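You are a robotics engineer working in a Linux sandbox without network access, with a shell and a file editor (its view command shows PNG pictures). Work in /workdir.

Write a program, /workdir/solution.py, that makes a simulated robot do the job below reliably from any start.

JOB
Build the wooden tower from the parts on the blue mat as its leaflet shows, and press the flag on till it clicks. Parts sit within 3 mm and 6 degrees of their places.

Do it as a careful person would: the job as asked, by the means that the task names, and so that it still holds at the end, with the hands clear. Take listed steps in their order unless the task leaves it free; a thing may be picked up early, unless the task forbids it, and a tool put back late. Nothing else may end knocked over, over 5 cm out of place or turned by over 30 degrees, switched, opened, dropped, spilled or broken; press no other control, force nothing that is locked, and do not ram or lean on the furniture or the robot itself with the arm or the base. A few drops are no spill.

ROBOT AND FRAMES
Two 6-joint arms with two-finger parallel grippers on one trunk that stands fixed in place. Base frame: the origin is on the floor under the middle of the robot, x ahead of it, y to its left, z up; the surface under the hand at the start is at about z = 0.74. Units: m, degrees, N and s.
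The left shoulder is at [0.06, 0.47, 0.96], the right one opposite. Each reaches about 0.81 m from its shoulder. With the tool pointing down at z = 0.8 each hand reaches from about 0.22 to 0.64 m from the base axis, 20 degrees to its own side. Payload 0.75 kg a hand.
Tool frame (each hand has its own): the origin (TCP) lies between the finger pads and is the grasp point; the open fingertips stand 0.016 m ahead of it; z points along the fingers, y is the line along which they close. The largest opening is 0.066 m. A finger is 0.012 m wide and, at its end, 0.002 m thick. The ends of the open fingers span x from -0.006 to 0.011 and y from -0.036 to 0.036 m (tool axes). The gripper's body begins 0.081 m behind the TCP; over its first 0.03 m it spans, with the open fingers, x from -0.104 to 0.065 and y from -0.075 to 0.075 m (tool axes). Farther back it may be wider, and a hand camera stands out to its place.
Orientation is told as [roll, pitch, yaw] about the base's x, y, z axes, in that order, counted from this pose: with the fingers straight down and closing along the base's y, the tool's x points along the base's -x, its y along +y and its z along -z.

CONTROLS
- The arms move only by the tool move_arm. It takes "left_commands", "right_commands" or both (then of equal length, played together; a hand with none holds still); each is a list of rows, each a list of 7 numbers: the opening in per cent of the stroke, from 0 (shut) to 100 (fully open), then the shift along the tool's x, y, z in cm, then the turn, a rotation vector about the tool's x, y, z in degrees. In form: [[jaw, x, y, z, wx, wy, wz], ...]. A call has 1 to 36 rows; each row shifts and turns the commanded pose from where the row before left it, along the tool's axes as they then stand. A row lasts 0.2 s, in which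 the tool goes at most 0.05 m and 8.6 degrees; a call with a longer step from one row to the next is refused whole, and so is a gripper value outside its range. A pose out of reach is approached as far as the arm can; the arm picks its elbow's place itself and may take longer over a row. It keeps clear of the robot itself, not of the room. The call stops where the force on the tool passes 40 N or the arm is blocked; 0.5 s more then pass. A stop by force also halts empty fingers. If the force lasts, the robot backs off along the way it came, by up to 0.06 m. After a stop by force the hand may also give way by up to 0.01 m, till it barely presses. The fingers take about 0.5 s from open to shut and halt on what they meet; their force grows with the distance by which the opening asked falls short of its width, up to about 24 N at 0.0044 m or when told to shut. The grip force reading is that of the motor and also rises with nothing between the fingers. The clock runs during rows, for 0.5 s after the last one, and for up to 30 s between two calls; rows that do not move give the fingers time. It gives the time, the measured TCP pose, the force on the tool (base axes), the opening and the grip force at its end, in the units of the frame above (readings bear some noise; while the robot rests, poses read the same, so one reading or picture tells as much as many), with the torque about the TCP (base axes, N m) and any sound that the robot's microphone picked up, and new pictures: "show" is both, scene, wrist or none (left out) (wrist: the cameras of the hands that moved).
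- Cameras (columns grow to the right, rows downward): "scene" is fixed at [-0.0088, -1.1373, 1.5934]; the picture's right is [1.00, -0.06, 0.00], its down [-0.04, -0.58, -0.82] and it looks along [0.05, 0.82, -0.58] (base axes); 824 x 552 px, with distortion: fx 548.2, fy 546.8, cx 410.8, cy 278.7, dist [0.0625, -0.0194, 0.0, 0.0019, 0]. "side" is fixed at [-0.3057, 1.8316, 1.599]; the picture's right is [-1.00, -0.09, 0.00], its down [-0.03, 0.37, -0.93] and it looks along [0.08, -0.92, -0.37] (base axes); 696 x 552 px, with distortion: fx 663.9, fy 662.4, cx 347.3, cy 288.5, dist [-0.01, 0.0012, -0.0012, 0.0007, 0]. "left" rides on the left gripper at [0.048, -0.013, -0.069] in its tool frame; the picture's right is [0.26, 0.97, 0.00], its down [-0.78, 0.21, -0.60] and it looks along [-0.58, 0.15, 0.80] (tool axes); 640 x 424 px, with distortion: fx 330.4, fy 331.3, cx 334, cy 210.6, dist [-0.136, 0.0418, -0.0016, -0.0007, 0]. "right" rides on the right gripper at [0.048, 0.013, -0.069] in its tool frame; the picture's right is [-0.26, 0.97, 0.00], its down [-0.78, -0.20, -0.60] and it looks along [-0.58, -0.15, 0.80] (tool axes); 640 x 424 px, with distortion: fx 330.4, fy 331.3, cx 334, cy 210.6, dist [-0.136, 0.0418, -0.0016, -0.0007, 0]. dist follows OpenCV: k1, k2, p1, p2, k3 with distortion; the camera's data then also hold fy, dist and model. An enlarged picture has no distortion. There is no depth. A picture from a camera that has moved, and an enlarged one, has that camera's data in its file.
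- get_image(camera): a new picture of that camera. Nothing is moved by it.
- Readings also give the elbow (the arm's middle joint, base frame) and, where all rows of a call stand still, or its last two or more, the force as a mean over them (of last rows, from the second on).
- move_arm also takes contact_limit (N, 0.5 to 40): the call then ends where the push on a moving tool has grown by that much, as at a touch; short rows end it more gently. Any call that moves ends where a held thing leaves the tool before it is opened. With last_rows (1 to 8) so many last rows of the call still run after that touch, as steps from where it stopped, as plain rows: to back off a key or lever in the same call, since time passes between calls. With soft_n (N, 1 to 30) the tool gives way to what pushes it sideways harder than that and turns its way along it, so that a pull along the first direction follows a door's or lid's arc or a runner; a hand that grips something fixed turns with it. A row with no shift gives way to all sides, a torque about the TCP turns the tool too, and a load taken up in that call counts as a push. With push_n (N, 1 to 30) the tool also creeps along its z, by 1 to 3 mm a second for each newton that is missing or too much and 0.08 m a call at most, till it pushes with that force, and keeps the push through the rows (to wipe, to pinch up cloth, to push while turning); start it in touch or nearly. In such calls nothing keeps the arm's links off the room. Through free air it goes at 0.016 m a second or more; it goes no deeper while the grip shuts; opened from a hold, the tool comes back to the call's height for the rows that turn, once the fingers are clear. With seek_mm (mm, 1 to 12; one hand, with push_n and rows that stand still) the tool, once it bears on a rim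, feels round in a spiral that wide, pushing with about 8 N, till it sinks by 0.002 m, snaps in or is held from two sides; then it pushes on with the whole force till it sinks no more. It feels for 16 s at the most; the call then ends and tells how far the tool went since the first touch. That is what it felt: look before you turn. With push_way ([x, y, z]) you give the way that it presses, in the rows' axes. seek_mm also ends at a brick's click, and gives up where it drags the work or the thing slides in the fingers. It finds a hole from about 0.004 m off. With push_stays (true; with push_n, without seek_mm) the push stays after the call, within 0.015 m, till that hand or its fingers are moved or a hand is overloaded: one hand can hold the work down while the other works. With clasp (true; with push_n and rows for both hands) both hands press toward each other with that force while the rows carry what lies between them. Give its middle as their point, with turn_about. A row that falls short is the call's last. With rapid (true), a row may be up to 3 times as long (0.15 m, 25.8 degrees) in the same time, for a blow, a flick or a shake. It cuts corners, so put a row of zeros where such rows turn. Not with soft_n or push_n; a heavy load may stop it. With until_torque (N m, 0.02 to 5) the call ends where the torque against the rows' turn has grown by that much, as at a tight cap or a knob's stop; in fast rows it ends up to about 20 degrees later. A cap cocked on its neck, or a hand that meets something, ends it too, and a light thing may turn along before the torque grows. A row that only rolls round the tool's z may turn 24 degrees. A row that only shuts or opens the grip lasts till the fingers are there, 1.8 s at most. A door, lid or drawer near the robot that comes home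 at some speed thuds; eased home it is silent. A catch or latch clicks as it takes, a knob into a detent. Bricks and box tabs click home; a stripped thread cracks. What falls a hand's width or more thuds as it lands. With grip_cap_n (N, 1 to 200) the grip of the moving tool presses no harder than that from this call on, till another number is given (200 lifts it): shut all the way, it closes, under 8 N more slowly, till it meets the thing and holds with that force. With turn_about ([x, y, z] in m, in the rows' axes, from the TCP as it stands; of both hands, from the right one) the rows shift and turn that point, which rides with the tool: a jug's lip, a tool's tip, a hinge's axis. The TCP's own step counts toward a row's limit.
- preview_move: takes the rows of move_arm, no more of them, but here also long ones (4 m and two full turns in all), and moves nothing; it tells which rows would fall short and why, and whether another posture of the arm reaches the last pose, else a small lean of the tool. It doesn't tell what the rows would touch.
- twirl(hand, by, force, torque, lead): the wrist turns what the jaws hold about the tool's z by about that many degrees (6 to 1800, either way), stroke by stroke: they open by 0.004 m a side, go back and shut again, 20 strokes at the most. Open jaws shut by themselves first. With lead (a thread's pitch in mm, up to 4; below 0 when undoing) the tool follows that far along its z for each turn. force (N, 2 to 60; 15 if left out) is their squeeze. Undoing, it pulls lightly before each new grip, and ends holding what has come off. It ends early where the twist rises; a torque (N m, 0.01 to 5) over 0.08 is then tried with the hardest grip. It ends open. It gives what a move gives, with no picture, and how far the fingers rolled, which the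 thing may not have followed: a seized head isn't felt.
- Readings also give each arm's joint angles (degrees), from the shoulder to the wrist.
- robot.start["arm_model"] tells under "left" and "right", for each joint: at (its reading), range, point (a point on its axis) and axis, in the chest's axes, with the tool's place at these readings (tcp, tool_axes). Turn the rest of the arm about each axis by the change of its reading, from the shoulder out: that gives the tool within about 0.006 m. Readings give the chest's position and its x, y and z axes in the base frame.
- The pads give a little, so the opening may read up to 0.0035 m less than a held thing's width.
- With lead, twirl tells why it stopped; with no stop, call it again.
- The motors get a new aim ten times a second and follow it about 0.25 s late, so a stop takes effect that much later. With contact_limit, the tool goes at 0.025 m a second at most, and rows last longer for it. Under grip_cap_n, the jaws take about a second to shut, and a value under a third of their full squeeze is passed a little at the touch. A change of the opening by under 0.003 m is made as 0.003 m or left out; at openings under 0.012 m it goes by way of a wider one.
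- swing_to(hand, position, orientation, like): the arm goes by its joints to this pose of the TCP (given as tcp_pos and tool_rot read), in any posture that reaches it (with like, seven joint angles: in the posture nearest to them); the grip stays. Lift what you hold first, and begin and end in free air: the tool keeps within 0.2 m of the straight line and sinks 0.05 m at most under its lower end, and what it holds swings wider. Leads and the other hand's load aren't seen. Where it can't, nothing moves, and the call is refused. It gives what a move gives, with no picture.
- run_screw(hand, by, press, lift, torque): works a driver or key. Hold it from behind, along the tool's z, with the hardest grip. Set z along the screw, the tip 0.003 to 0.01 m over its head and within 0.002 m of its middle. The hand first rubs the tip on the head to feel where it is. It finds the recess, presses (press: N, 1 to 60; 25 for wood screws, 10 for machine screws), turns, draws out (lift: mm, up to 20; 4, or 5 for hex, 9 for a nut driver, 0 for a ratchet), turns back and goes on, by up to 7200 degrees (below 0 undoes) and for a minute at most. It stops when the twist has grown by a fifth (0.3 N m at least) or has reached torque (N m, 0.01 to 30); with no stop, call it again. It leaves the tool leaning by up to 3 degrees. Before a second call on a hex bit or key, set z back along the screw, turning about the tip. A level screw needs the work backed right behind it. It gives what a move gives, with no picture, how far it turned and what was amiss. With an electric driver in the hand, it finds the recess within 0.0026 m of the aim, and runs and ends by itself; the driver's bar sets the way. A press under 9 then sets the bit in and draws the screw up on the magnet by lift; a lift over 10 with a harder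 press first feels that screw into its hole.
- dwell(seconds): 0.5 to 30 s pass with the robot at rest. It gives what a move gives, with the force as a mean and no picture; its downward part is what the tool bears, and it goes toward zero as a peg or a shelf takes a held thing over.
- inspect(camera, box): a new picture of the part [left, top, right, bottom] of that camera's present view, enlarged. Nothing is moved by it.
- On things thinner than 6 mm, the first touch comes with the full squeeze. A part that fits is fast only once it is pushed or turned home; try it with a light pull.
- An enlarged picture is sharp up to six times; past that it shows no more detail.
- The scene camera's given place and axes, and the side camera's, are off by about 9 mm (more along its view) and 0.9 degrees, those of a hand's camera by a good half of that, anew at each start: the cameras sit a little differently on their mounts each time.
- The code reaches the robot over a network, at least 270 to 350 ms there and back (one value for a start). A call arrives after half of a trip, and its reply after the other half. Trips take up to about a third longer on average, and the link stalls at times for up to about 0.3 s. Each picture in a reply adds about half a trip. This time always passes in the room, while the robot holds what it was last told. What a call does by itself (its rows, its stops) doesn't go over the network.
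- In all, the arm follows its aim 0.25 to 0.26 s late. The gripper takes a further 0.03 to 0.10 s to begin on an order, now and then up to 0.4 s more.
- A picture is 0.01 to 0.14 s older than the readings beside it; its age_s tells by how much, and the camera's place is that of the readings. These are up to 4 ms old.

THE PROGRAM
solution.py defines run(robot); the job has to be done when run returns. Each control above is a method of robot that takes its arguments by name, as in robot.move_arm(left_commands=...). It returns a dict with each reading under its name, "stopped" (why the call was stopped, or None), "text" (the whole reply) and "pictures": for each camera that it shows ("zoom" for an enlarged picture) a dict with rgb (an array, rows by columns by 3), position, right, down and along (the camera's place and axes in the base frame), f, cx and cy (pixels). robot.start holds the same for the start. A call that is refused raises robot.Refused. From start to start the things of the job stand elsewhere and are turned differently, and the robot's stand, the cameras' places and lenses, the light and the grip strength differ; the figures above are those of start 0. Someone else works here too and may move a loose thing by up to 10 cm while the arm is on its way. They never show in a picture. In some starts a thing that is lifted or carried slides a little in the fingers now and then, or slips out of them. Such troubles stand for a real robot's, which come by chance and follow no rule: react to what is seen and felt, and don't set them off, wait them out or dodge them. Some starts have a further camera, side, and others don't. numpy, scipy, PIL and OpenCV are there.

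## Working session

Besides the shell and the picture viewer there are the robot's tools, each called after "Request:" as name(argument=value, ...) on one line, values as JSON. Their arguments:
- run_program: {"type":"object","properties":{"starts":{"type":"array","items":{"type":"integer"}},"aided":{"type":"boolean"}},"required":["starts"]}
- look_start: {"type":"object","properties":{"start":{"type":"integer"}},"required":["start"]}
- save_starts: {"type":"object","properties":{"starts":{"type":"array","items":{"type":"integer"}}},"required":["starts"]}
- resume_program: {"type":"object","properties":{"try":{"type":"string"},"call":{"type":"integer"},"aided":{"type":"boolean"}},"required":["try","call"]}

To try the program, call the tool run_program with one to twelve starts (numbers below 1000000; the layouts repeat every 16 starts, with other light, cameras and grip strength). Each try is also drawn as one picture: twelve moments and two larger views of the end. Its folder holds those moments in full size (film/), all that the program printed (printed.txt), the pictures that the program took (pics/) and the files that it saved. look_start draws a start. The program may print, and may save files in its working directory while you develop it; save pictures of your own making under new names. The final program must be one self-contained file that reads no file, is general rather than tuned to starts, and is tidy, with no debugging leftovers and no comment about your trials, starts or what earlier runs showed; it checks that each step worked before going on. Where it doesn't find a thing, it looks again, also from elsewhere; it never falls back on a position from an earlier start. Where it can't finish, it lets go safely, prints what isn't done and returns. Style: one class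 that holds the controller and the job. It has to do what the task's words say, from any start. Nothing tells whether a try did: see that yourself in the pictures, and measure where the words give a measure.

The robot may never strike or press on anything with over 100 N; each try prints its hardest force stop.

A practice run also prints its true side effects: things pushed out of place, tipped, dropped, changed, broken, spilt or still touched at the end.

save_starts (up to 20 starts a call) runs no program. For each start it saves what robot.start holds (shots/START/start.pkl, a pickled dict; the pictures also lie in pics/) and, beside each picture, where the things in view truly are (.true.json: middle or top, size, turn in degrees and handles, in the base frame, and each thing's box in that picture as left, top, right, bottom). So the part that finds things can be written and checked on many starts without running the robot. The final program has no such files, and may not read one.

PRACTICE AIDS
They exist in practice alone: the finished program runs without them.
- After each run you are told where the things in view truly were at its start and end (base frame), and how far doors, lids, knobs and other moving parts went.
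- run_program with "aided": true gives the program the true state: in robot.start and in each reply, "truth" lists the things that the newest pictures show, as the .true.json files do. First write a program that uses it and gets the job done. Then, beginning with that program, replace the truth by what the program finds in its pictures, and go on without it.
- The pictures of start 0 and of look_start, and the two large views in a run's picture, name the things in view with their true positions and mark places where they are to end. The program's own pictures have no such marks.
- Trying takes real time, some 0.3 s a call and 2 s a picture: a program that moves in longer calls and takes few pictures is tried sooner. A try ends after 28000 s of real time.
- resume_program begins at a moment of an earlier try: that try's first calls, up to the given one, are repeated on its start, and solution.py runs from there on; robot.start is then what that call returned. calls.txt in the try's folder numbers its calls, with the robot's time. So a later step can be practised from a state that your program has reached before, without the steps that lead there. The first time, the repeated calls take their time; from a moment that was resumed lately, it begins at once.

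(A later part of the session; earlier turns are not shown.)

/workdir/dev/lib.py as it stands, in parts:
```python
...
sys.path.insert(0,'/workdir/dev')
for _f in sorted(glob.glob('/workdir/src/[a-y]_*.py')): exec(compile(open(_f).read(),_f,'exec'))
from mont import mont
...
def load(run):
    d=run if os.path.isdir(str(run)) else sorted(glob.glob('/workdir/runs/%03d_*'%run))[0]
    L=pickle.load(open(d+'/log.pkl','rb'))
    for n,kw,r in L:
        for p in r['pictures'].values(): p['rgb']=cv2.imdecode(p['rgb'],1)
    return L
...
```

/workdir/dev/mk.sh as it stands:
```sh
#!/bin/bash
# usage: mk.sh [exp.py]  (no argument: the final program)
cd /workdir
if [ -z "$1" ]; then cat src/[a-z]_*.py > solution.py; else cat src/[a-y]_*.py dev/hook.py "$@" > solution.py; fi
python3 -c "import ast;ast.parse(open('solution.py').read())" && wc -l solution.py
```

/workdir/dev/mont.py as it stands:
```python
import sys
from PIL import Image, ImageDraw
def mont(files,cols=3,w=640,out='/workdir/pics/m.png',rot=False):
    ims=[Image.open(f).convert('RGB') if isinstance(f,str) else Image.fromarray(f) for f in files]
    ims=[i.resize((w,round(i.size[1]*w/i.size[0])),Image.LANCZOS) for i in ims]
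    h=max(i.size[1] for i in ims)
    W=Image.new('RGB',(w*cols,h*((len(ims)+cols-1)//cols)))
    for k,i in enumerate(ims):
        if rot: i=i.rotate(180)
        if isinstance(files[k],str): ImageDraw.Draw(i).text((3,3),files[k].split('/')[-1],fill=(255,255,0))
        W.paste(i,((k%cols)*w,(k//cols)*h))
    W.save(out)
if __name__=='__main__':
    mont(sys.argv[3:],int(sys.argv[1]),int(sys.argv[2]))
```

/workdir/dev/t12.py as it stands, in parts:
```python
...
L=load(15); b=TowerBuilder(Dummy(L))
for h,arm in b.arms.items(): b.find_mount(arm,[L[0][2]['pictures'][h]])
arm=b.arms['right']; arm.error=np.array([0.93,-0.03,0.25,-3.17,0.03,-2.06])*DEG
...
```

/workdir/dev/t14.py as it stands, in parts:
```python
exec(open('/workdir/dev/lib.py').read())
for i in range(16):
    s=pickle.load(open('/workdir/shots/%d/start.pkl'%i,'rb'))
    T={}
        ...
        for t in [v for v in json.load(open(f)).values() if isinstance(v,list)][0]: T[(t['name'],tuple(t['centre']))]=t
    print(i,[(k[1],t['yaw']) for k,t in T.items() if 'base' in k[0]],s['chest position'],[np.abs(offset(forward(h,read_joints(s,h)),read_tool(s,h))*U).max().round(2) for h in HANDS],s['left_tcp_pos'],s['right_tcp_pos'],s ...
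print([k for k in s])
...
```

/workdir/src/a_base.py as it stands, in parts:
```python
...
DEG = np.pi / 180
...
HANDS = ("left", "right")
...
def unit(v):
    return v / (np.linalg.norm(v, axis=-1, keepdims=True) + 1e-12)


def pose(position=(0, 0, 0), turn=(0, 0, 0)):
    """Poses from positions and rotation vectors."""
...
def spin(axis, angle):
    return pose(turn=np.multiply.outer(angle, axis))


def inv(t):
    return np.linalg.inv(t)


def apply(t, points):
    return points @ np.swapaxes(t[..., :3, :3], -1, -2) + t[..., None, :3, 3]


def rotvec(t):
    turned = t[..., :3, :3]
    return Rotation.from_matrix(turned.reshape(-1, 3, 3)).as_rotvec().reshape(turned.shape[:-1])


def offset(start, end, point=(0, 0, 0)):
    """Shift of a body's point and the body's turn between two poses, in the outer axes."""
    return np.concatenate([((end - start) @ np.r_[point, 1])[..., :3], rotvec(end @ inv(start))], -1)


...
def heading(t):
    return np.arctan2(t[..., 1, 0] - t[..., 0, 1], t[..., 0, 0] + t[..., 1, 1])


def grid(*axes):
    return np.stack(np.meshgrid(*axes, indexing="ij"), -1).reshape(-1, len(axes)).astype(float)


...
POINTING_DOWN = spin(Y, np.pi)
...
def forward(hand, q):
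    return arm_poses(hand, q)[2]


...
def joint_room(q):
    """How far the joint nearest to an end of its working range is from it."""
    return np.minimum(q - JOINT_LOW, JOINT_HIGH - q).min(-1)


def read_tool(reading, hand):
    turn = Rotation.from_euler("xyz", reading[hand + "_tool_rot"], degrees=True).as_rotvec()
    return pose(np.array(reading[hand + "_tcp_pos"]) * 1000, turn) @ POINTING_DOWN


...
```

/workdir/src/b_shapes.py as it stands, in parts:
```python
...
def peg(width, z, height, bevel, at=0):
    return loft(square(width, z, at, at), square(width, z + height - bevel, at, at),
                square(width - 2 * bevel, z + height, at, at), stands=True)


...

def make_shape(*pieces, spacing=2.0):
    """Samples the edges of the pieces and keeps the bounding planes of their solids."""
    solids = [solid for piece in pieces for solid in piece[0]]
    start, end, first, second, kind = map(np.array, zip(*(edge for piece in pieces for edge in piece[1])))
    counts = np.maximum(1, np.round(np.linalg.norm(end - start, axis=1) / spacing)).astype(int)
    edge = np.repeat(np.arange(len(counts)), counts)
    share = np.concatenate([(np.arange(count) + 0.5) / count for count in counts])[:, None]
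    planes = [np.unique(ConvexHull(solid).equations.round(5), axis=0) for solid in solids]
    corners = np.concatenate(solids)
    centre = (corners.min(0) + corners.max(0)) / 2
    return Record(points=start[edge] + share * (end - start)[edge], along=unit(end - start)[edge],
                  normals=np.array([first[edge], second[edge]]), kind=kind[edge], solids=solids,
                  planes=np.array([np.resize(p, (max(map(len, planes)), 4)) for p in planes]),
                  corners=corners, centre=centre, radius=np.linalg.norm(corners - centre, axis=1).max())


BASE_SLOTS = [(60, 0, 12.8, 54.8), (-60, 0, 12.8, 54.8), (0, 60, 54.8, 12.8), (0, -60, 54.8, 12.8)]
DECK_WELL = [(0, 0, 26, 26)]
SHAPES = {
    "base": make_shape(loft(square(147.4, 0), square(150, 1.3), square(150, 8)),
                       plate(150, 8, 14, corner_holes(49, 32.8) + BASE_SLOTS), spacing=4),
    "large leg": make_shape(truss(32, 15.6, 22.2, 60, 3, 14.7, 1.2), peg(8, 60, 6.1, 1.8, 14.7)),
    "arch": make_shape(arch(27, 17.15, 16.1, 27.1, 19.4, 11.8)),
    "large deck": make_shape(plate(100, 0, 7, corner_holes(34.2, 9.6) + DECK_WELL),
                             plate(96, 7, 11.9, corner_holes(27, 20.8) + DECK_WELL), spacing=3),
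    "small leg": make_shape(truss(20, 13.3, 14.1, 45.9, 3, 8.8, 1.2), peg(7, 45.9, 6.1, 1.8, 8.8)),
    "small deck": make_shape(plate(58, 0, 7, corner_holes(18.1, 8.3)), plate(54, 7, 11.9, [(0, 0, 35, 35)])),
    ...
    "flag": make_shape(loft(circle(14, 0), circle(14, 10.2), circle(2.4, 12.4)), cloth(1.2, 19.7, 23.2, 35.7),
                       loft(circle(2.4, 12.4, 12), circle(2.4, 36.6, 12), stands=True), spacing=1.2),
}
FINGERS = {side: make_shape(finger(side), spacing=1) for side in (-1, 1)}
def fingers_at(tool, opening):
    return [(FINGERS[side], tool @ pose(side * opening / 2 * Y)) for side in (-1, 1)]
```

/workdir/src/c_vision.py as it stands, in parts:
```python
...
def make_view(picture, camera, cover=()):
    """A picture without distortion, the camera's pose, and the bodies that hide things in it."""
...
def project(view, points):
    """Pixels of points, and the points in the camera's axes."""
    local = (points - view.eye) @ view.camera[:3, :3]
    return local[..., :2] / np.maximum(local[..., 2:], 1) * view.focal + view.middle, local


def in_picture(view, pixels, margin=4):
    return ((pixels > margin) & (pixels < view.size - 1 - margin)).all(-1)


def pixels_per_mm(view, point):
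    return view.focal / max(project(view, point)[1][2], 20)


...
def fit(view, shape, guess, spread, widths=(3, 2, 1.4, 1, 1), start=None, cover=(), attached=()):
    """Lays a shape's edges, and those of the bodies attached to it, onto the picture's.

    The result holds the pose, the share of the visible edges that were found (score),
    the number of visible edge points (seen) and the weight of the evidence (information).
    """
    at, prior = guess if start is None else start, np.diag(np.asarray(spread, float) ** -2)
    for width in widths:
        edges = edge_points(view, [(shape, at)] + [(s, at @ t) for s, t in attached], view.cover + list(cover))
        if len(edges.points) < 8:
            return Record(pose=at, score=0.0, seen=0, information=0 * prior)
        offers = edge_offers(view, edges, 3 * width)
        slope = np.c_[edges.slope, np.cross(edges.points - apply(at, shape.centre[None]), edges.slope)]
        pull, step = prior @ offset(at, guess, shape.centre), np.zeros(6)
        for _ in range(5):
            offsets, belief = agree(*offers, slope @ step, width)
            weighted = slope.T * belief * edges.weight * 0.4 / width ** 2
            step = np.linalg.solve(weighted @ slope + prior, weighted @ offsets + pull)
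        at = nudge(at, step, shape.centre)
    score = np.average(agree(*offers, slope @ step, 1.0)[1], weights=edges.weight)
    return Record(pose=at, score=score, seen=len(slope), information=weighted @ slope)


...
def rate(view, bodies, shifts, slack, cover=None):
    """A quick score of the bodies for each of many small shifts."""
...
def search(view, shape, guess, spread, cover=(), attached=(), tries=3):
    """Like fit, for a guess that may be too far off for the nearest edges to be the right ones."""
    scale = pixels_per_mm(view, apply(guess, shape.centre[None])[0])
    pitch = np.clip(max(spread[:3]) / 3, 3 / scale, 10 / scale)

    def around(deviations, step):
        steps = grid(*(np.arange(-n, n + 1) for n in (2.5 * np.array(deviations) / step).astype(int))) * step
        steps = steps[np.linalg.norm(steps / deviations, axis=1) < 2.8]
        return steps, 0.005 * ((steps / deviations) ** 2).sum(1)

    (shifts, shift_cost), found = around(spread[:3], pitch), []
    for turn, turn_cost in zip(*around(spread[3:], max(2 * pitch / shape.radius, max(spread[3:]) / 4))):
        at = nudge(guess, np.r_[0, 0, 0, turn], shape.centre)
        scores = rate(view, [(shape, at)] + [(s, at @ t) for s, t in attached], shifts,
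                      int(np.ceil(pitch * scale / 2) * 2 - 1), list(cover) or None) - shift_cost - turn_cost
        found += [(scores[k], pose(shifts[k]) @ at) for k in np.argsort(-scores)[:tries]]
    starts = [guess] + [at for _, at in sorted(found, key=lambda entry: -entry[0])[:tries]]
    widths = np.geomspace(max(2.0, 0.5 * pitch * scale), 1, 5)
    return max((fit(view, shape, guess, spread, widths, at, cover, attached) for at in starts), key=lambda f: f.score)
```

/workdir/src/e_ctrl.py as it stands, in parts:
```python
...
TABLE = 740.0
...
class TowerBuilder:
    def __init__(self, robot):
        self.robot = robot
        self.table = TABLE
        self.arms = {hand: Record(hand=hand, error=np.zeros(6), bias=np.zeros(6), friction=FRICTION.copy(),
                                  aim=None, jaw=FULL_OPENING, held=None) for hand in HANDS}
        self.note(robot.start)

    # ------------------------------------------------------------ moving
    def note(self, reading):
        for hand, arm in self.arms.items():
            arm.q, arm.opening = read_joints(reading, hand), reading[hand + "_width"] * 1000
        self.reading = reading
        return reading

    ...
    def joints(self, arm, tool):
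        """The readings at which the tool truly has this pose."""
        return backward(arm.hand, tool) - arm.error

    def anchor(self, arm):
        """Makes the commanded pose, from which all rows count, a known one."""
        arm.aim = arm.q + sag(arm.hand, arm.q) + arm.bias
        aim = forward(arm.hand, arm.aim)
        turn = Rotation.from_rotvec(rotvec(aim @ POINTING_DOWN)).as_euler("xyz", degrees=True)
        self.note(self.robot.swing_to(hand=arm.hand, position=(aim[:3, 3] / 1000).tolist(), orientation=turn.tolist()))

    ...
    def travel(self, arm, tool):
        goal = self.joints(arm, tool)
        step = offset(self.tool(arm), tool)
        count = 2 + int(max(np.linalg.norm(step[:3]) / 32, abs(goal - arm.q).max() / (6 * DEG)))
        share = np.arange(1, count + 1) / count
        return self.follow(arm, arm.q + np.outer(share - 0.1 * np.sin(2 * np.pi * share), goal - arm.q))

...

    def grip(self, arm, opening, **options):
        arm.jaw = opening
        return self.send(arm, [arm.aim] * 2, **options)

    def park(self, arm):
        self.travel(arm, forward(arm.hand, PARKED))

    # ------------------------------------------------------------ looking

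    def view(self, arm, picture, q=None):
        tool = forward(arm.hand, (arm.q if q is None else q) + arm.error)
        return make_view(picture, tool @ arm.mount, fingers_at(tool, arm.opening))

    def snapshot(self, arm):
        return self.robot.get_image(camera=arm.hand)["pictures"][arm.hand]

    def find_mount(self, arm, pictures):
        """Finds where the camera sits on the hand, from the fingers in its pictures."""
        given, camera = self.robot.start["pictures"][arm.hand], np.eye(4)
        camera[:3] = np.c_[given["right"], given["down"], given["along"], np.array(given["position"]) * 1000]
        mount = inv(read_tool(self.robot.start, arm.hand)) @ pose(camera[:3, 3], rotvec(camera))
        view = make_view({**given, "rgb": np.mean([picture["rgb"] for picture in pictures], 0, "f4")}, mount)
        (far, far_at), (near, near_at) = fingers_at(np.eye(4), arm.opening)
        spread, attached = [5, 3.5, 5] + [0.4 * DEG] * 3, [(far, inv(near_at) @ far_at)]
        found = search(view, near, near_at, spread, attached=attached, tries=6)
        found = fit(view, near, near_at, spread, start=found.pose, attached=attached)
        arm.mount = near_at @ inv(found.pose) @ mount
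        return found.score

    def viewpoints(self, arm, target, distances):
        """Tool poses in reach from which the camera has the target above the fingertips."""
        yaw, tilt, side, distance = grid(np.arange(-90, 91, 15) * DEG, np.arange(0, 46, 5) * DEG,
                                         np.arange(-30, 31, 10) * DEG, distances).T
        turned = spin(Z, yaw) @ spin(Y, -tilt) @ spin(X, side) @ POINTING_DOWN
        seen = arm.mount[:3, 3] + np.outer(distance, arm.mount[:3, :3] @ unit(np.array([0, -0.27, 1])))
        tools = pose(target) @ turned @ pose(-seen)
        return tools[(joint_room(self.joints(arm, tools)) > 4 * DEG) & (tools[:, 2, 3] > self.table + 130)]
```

```bash
cd /workdir; sed -i 's/\bY\b/W_/g; s/^for i in range(16)/for i in range(1)/' dev/t14.py; python3 dev/t14.py | tail -6; python3 dev/mont.py 4 480 $(for i in 0 1 2 3 4 5 6 7 8 9 10 11 12 13 14 15; do ls shots/$i/pics/*scene.png; done) >/dev/null; python3 - <<'E'
import cv2,glob,numpy as np,pickle
ims=[]
for i in range(16):
    s=pickle.load(open('/workdir/shots/%d/start.pkl'%i,'rb')); p=s['pictures']['scene']
    g=np.stack(np.meshgrid(np.arange(900,150,-2.5),np.arange(650,-650,-2.5),indexing='ij'),-1); P=np.dstack([g,np.full(g.shape[:2],740)])/1000-np.array(p['position'])
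    l=P@np.c_[p['right'],p['down'],p['along']]; px=(l[...,:2]/l[...,2:]*p['f']+[p['cx'],p['cy']]).astype('f4')
    im=cv2.remap(p['rgb'],px,None,cv2.INTER_CUBIC); cv2.putText(im,str(i),(5,20),0,.7,(255,255,0),2); ims.append(cv2.resize(im,(480,277),interpolation=cv2.INTER_AREA))
cv2.imwrite('/workdir/pics/m.png',np.vstack([np.hstack(ims[k:k+4]) for k in range(0,16,4)])[...,::-1])
E
```

```text
0 [-46.57   0.     0.  ] 0.3865166556543614 0.4648706084217833 inverse -150.84882258710633
1 [-82.7   25.8   -0.84] 1.4511928199053528 1.860890396821361 inverse -211.6542235757453
2 [-218.43  218.74    0.48] 1.548441544978014 2.3515301192566853 inverse -390.2248663103141
3 [  2.86 -12.21   0.01] 0.19382860853059222 0.194866744908784 inverse 1153.4857906401712
4 [ -3.18 -42.7    0.05] 1.6594515750045307 1.6598616666930144 inverse -39759.623242687696
5 [-9.24  0.    0.01] 0.06370280183890283 0.08450167323363544 inverse -21.4050233598147
```

View /workdir/pics/m.png

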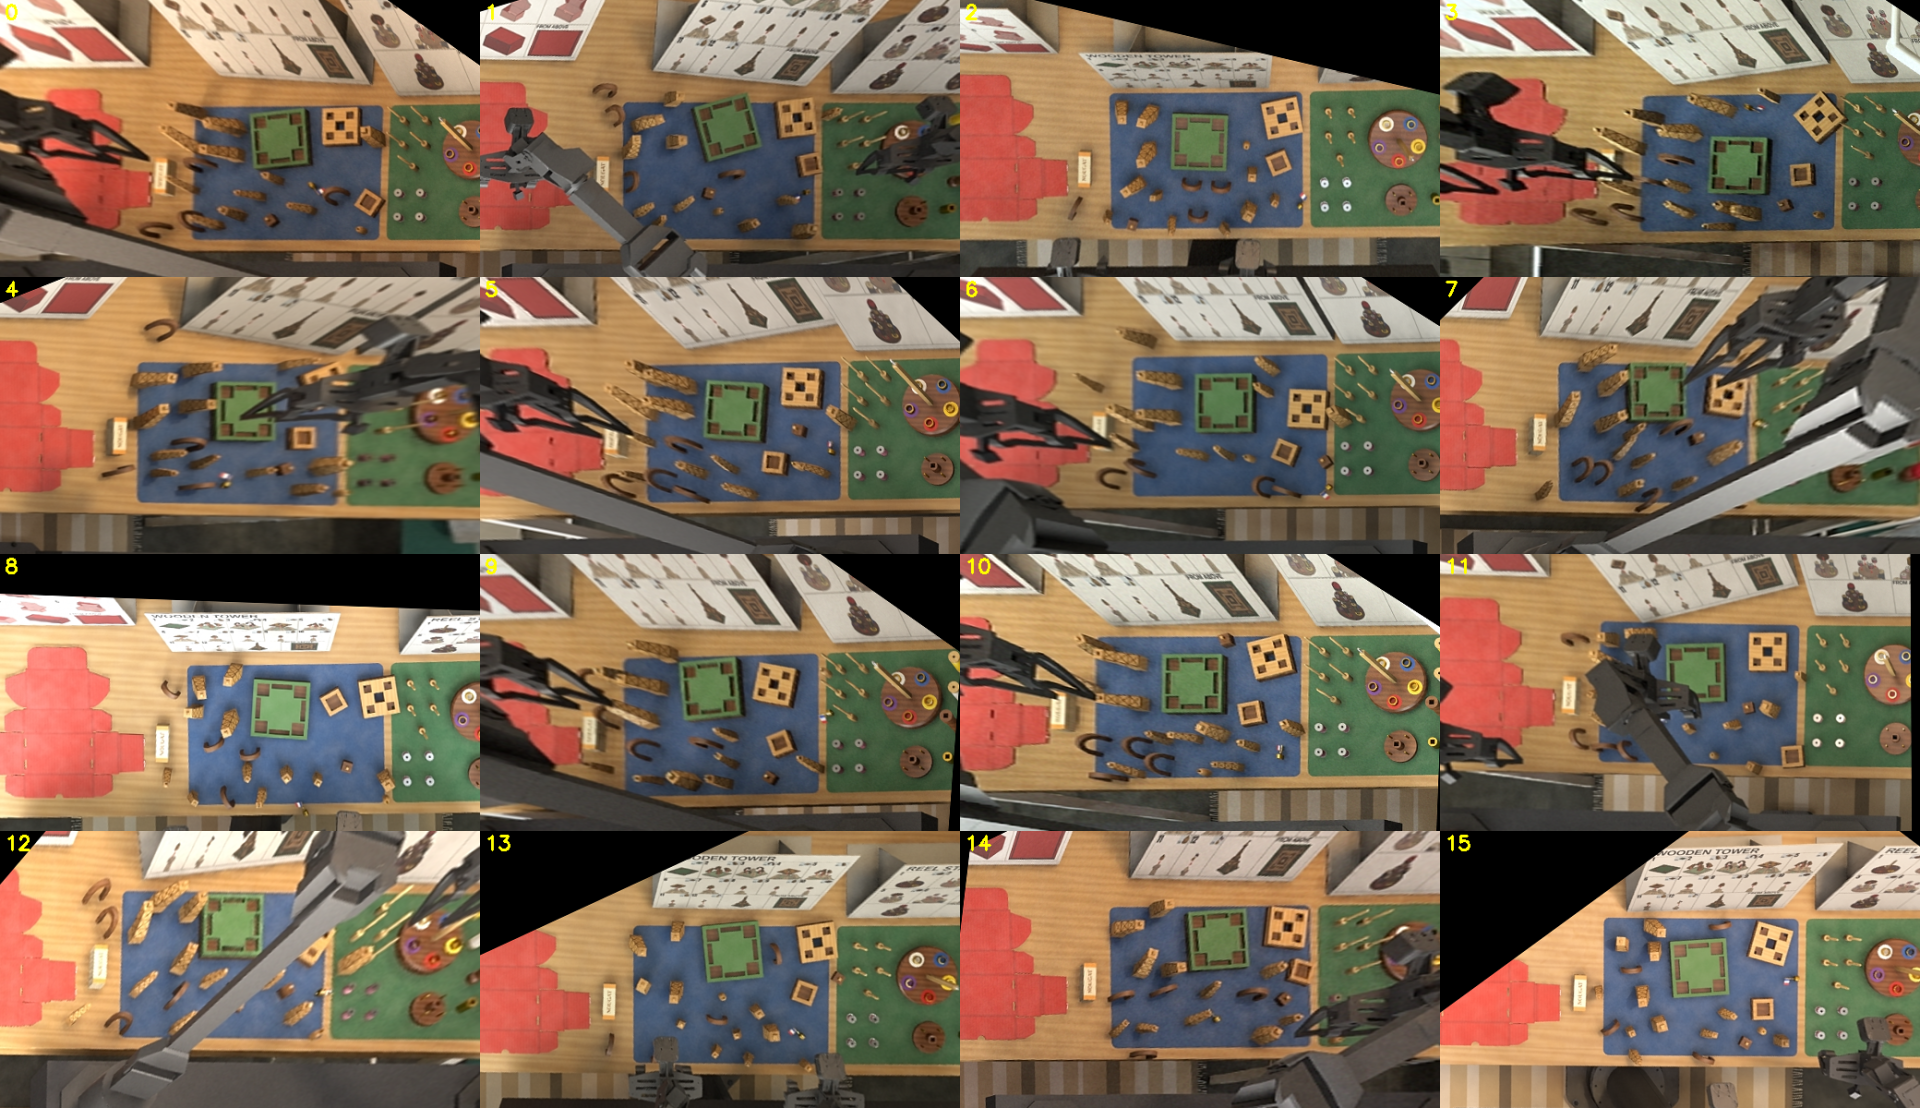

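```bash
cd /workdir; python3 - <<'E'
s=open('src/b_shapes.py').read()
a=s.index('def make_shape'); b=s.index('BASE_SLOTS')
s=s[:a]+'''def make_shape(*pieces, spacing=2.0, symmetry=4):
    """Samples the edges of the pieces and keeps the bounding planes of their solids."""
    solids = [solid for piece in pieces for solid in piece[0]]
    start, end, first, second, kind = map(np.array, zip(*(edge for piece in pieces for edge in piece[1])))
    counts = np.maximum(1, np.round(np.linalg.norm(end - start, axis=1) / spacing)).astype(int)
    edge = np.repeat(np.arange(len(counts)), counts)
    share = np.concatenate([(np.arange(count) + 0.5) / count for count in counts])[:, None]
    planes = [np.unique(ConvexHull(solid).equations.round(5), axis=0) for solid in solids]
    corners = np.concatenate(solids)
    centre = (corners.min(0) + corners.max(0)) / 2
    return Record(points=start[edge] + share * (end - start)[edge], along=unit(end - start)[edge],
                  normals=np.array([first[edge], second[edge]]), kind=kind[edge], solids=solids,
                  planes=np.array([np.resize(p, (max(map(len, planes)), 4)) for p in planes]),
                  corners=corners, centre=centre, radius=np.linalg.norm(corners - centre, axis=1).max(),
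                  alike=spin(Z, np.arange(symmetry) * 2 * np.pi / symmetry))


def resting_poses(shape):
    """The ways a shape can rest, upright first, each with its centre over the origin."""
    mass = np.average([s.mean(0) for s in shape.solids], 0, [ConvexHull(s).volume for s in shape.solids])
    faces, downs = ConvexHull(shape.corners).equations, [-Z]
    for face in faces[np.argsort(-faces @ np.r_[mass, 1])]:
        foot = mass - (face @ np.r_[mass, 1]) * face[:3]
        known = (shape.alike[:, :3, :3] @ face[:3] @ np.transpose(downs)).max() > 0.6
        if not known and (faces @ np.r_[foot, 1]).max() < 0.01:
            downs.append(face[:3])
    turns = [pose(turn=Rotation.align_vectors([-Z], [down])[0].as_rotvec()) for down in downs]
    return [pose(-np.r_[centre_of(shape, t)[:2], apply(t, shape.corners)[:, 2].min()]) @ t for t in turns]


def centre_of(shape, at):
    return (at @ np.r_[shape.centre, 1])[..., :3]


'''+s[b:]
s=s.replace('peg(8, 60, 6.1, 1.8, 14.7)),','peg(8, 60, 6.1, 1.8, 14.7), symmetry=1),').replace('19.4, 11.8)),','19.4, 11.8), symmetry=2),').replace('peg(7, 45.9, 6.1, 1.8, 8.8)),','peg(7, 45.9, 6.1, 1.8, 8.8), symmetry=1),').replace('stands=True), spacing=1.2),\n}','stands=True), spacing=1.2, symmetry=1),\n}\nRESTS = {name: resting_poses(shape) for name, shape in SHAPES.items()}')
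open('src/b_shapes.py','w').write(s)
s=open('src/c_vision.py').read()
s=s.replace('apply(at, shape.centre[None]), edges','centre_of(shape, at), edges').replace('apply(guess, shape.centre[None])[0]','centre_of(shape, guess)')
s+='''def candidates(view, shape, rests, middle, reach, level, count):
    """The likeliest poses of a shape that rests within reach of the middle; level gives the height below it."""
    scale = pixels_per_mm(view, middle)
    pitch = max(3.6 / scale, shape.radius / 20, 1.5)
    spots = grid(*[np.arange(-reach, reach, pitch)] * 2, [0]) + middle
    spots[:, 2] = level(spots)
    spots = spots[in_picture(view, project(view, spots + shape.centre[2] * Z)[0], 12)]
    span = np.linalg.norm((shape.corners - shape.centre)[:, :2], axis=1).max()
    turns = [spin(Z, yaw) @ rest for rest in rests for yaw in (
        np.arange(0, 2 * np.pi / len(shape.alike), 2 * pitch / span) if rest[2, 2] > 0.99 else
        np.arange(0, 2 * np.pi, 2 * pitch / shape.radius))]
    tiles = np.round((spots - middle) / 150) @ [100, 1, 0]
    best, which, found = np.zeros(len(spots)), np.zeros(len(spots), int), []
    for inside in (tiles == tile for tile in np.unique(tiles)):
        centre = spots[inside].mean(0)
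        scores = [rate(view, [(shape, pose(centre) @ turn)], spots[inside] - centre, int(pitch * scale) | 1) for turn in turns]
        best[inside], which[inside] = np.max(scores, 0), np.argmax(scores, 0)
    while len(found) < count and best.any():
        k = best.argmax()
        found.append(pose(spots[k]) @ turns[which[k]])
        best[np.linalg.norm(spots - spots[k], axis=1) < 0.5 * span] = 0
    return found


'''
open('src/c_vision.py','w').write(s)
s=open('dev/lib.py').read()
s=s.replace("for _f in sorted(glob.glob('/workdir/src/[a-y]_*.py')): exec(compile(open(_f).read(),_f,'exec'))","open('/tmp/all.py','w').write(''.join(open(_f).read() for _f in sorted(glob.glob('/workdir/src/[a-y]_*.py')))); exec(compile(open('/tmp/all.py').read(),'/tmp/all.py','exec'))")
open('dev/lib.py','w').write(s)

s=open('src/e_ctrl.py').read()
a=s.index('    # ------------------------------------------------------------ looking')
open('src/e_ctrl.py','w').write(s[:a])
open('src/f_look.py','w').write('''    # ------------------------------------------------------------ looking

    def view(self, arm, picture):
        tool = self.tool(arm)
        return make_view(picture, tool @ arm.mount, fingers_at(tool, arm.opening))

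    def snapshot(self, arm):
        return self.robot.get_image(camera=arm.hand)["pictures"][arm.hand]

    def enlarge(self, arm, box):
        return self.view(arm, self.robot.inspect(camera=arm.hand, box=[round(v) for v in box])["pictures"]["zoom"])

    def zoom(self, arm, points, margin):
        """An enlarged view that holds the points and a margin round them."""
        lens = self.robot.start["pictures"][arm.hand]
        size, local = np.array(lens["rgb"].shape[1::-1]), apply(inv(self.tool(arm) @ arm.mount), points)
        rays = np.concatenate([(local[:, :2] + side * margin) / local[:, 2:].clip(20) for side in (-1, 1)]).clip(-1.1, 1.1)
        bend = np.polyval([*lens["dist"][1::-1], 1], (rays ** 2).sum(1, keepdims=True))
        pixels = (rays * bend * lens["f"] + [lens["cx"], lens["cy"]]).clip(0, size)
        half = size / 2 * max(*np.ptp(pixels, axis=0) / size, 1 / 6)
        middle = np.clip((pixels.min(0) + pixels.max(0)) / 2, half, size - half)
        return self.enlarge(arm, np.r_[middle - half, middle + half])

    def viewpoints(self, arm, target, distance):
        """Tool poses in reach from which the camera has the target above the fingertips."""
        yaw, tilt, side = grid(np.arange(-90, 91, 15) * DEG, np.arange(-20, 46, 5) * DEG, np.arange(-30, 31, 10) * DEG).T
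        turned = spin(Z, yaw) @ spin(Y, -tilt) @ spin(X, side) @ POINTING_DOWN
        tools = pose(target) @ turned @ pose(-apply(arm.mount, distance * unit(np.array([[0, -0.3, 1]])))[0])
        return tools[joint_room(self.joints(arm, tools)) > 4 * DEG]

    def face(self, arm, target, distance, yaw=0, tilt=0):
        """Turns the camera to the target, with the tool as near to the wished yaw and tilt as can be."""
        tools = self.viewpoints(arm, target, distance)
        miss = rotvec(tools @ inv(spin(Z, yaw) @ spin(Y, -tilt) @ POINTING_DOWN))
        if len(tools):
            self.travel(arm, tools[np.linalg.norm(miss * [1, 1, 0.4], axis=1).argmin()])
        return len(tools) > 0

    # ------------------------------------------------------------ calibrating

    def find_mount(self, arm, pictures):
        """Finds where the camera sits on the hand, from the fingers in its pictures."""
        given, camera = self.robot.start["pictures"][arm.hand], np.eye(4)
        camera[:3] = np.c_[given["right"], given["down"], given["along"], np.array(given["position"]) * 1000]
        mount = inv(read_tool(self.robot.start, arm.hand)) @ pose(camera[:3, 3], rotvec(camera))
        view = make_view({**given, "rgb": np.mean([picture["rgb"] for picture in pictures], 0, "f4")}, mount)
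        (far, far_at), (near, near_at) = fingers_at(np.eye(4), arm.opening)
        spread, attached = [5, 3.5, 5] + [0.4 * DEG] * 3, [(far, inv(near_at) @ far_at)]
        found = search(view, near, near_at, spread, attached=attached, tries=6)
        found = fit(view, near, near_at, spread, start=found.pose, attached=attached)
        arm.mount = near_at @ inv(found.pose) @ mount
        return found.score

    def first_sight(self, arm):
        """Finds the camera's mount, and the base, which may seem askew to an arm that is not calibrated."""
        shape, pictures = SHAPES["base"], [self.robot.start["pictures"][arm.hand]]
        self.find_mount(arm, pictures)
        for x, y, yaw in ((540, -30, 0), (540, 0, 0.5), (560, 120, 0), (560, -160, 0), (420, 0, -0.5)):
            target = np.array([x, y, TABLE])
            self.face(arm, target, 440, yaw)
            pictures.append(self.snapshot(arm))
            if len(pictures) > 2:
                print("mount", self.find_mount(arm, pictures))
                view = self.view(arm, pictures[-1])
                fits = [fit(view, shape, at, [20, 20, 20, 0.08, 0.08, 0.1], (5, 4, 3, 2, 1.5, 1, 1))
                        for at in candidates(view, shape, RESTS["base"][:1], target, 280, lambda spots: TABLE, 8)]
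                found = max(fits, key=lambda f: f.score * (f.seen > 150))
                print("base", np.round([f.score for f in fits], 2), found.pose[:3, 3])
                if found.score > 0.5:
                    return found

    def adjust(self, sightings):
        """Finds the joint offsets, and the base's place, that best explain all sightings of the base."""
        shape, start = SHAPES["base"], pose([*sightings[0].base[:2, 3], TABLE], heading(sightings[0].base) * Z)

        def unpack(x):
            return dict(zip(HANDS, x[:12].reshape(2, 6) * DEG)), start @ pose(x[12:15], x[15] * DEG * Z)

        def misses(x):
            errors, base = unpack(x)
            return np.r_[np.ravel([s.weight @ offset(base, forward(s.hand, s.q + errors[s.hand]) @ s.seen, shape.centre)
                                   for s in sightings]), x / ([1, 1, 1, 3, 1.5, 3] * 2 + [99, 99, 0.7, 99])]

        result = least_squares(misses, np.zeros(16), loss="soft_l1", f_scale=2)
        errors, self.base.pose = unpack(result.x)
        for hand, arm in self.arms.items():
            arm.error = errors[hand]
        return np.sqrt(np.mean(result.fun ** 2))

    def calibrate(self):
        """Looks at the base from several sides with each hand, to learn how far the joint readings are off."""
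        shape, sightings = SHAPES["base"], []
        for arm, side in zip(self.arms.values(), (1, -1)):
            found = self.first_sight(arm)
            if sightings:
                found.pose = min(found.pose @ shape.alike, key=lambda at: abs(heading(at @ inv(self.base.pose))))
            for k, (distance, yaw, tilt) in enumerate([(0, 0, 0), (330, -45, 10), (250, -70, 25), (250, 0, 5), (280, 30, 25), (260, -40, -10)]):
                if k:
                    if not self.face(arm, self.base.pose[:3, 3], distance, side * yaw * DEG, tilt * DEG):
                        continue
                    view = self.zoom(arm, apply(self.base.pose, shape.corners), 12)
                    found = search(view, shape, self.base.pose, [6, 6, 4, 0.015, 0.015, 0.03])
                    found = fit(view, shape, found.pose, [6, 6, 6, 0.03, 0.03, 0.03])
                    print("  look", round(found.score, 2), offset(self.base.pose, found.pose) * U)
                if found.score > 0.5:
                    doubt = np.linalg.inv(found.information) + np.diag([0.7] * 3 + [0.2 * DEG] * 3) ** 2
                    sightings.append(Record(hand=arm.hand, q=arm.q, base=found.pose, seen=inv(self.tool(arm)) @ found.pose,
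                                            weight=np.linalg.inv(np.linalg.cholesky(doubt))))
                    print("  miss", self.adjust(sightings), arm.error / DEG, self.base.pose[:3, 3])
            self.park(arm)

''')
s=open('src/e_ctrl.py').read()
s=s.replace("        self.note(robot.start)\n","        self.base = Record(name=\"base\", shape=SHAPES[\"base\"], pose=None)\n        self.note(robot.start)\n")
open('src/e_ctrl.py','w').write(s)
E
cat > dev/x_survey.py <<'E'
def main(robot):
    b=TowerBuilder(robot)
    for arm in b.arms.values(): b.anchor(arm)
    b.park(b.arms['right']); b.calibrate(); V=[]
    for arm,side in zip(b.arms.values(),(1,-1)):
        for x,y in((320,130),(320,380),(500,380),(680,380),(680,130),(500,130)):
            ok=b.face(arm,np.array([x,side*y,TABLE]),450,side*-.25,0.1); print(ok,b.tool(arm)[:3,3],rotvec(b.tool(arm)@POINTING_DOWN)/DEG)
            v=b.enlarge(arm,[174,0,494,212]); V.append((np.array([x,side*y,TABLE]),v.rgb.astype('u1'),v.focal,v.middle,v.camera,b.tool(arm)))
        b.park(arm)
    pickle.dump((b.base.pose,{h:(a.error,a.mount) for h,a in b.arms.items()},V),open('survey.pkl','wb'))
E
dev/mk.sh dev/x_survey.py; python3 - <<'E'
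exec(open('/workdir/dev/lib.py').read())
for n,R in RESTS.items(): print(n,[((-r[2,:3]).round(2).tolist(),round(centre_of(SHAPES[n],r)[2],1)) for r in R])
E
```

```text
770 solution.py
base [([-0.0, -0.0, -1.0], np.float64(7.0)), ([0.0, -0.0, 1.0], np.float64(7.0)), ([1.0, -0.0, -0.0], np.float64(75.0))]
large leg [([-0.0, -0.0, -1.0], np.float64(33.0)), ([-0.91, -0.0, 0.4], np.float64(12.1)), ([-0.0, -0.91, 0.4], np.float64(12.1)), ([-0.0, 0.99, -0.16], np.float64(16.2)), ([0.99, -0.0, -0.16], np.float64(16.2))]
arch [([-0.0, -0.0, -1.0], np.float64(21.6)), ([-0.0, 1.0, -0.0], np.float64(5.9)), ([0.16, -0.0, 0.99], np.float64(21.3))]
large deck [([-0.0, -0.0, -1.0], np.float64(6.0)), ([0.0, -0.0, 1.0], np.float64(6.0)), ([1.0, -0.0, -0.0], np.float64(50.0))]
small leg [([-0.0, -0.0, -1.0], np.float64(26.0)), ([-0.0, -0.94, 0.34], np.float64(7.9)), ([-0.94, -0.0, 0.34], np.float64(7.9)), ([-0.0, 0.99, -0.13], np.float64(10.2)), ([0.99, -0.0, -0.13], np.float64(10.2))]
small deck [([-0.0, -0.0, -1.0], np.float64(6.0)), ([0.0, -0.0, 1.0], np.float64(6.0)), ([1.0, -0.0, -0.0], np.float64(29.0))]
wide shaft [([-0.0, -0.0, -1.0], np.float64(25.0)), ([-0.0, -0.99, 0.14], np.float64(15.2)), ([0.0, -0.0, 1.0], np.float64(25.0))]
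middle shaft [([-0.0, -0.0, -1.0], np.float64(23.3)), ([-0.0, -1.0, 0.1], np.float64(11.6)), ([0.0, -0.0, 1.0], np.float64(23.3))]
narrow shaft [([-0.0, -0.0, -1.0], np.float64(21.3)), ([-0.0, -1.0, 0.08], np.float64(9.0)), ([0.0, -0.0, 1.0], np.float64(21.3))]
cabin [([-0.0, -0.0, -1.0], np.float64(9.5)), ([-0.0, -0.55, 0.83], np.float64(9.2)), ([-0.0, 1.0, -0.0], np.float64(13.0))]
dome [([-0.0, -0.0, -1.0], np.float64(11.5)), ([0.99, -0.13, 0.0], np.float64(9.4)), ([0.49, -0.64, 0.6], np.float64(8.2)), ([0.0, -0.0, 1.0], np.float64(11.5))]
flag [([-0.0, -0.0, -1.0], np.float64(18.3)), ([0.34, -0.94, 0.0], np.float64(4.8)), ([0.34, 0.94, -0.0], np.float64(4.8)), ([-0.61, 0.79, -0.0], np.float64(10.8)), ([-0.61, -0.79, -0.0], np.float64(10.8)), ([0.87, -0.11, -0.48], np.float64(9.3)), ([0.05, -0.01, 1.0], np.float64(18.0))]
```

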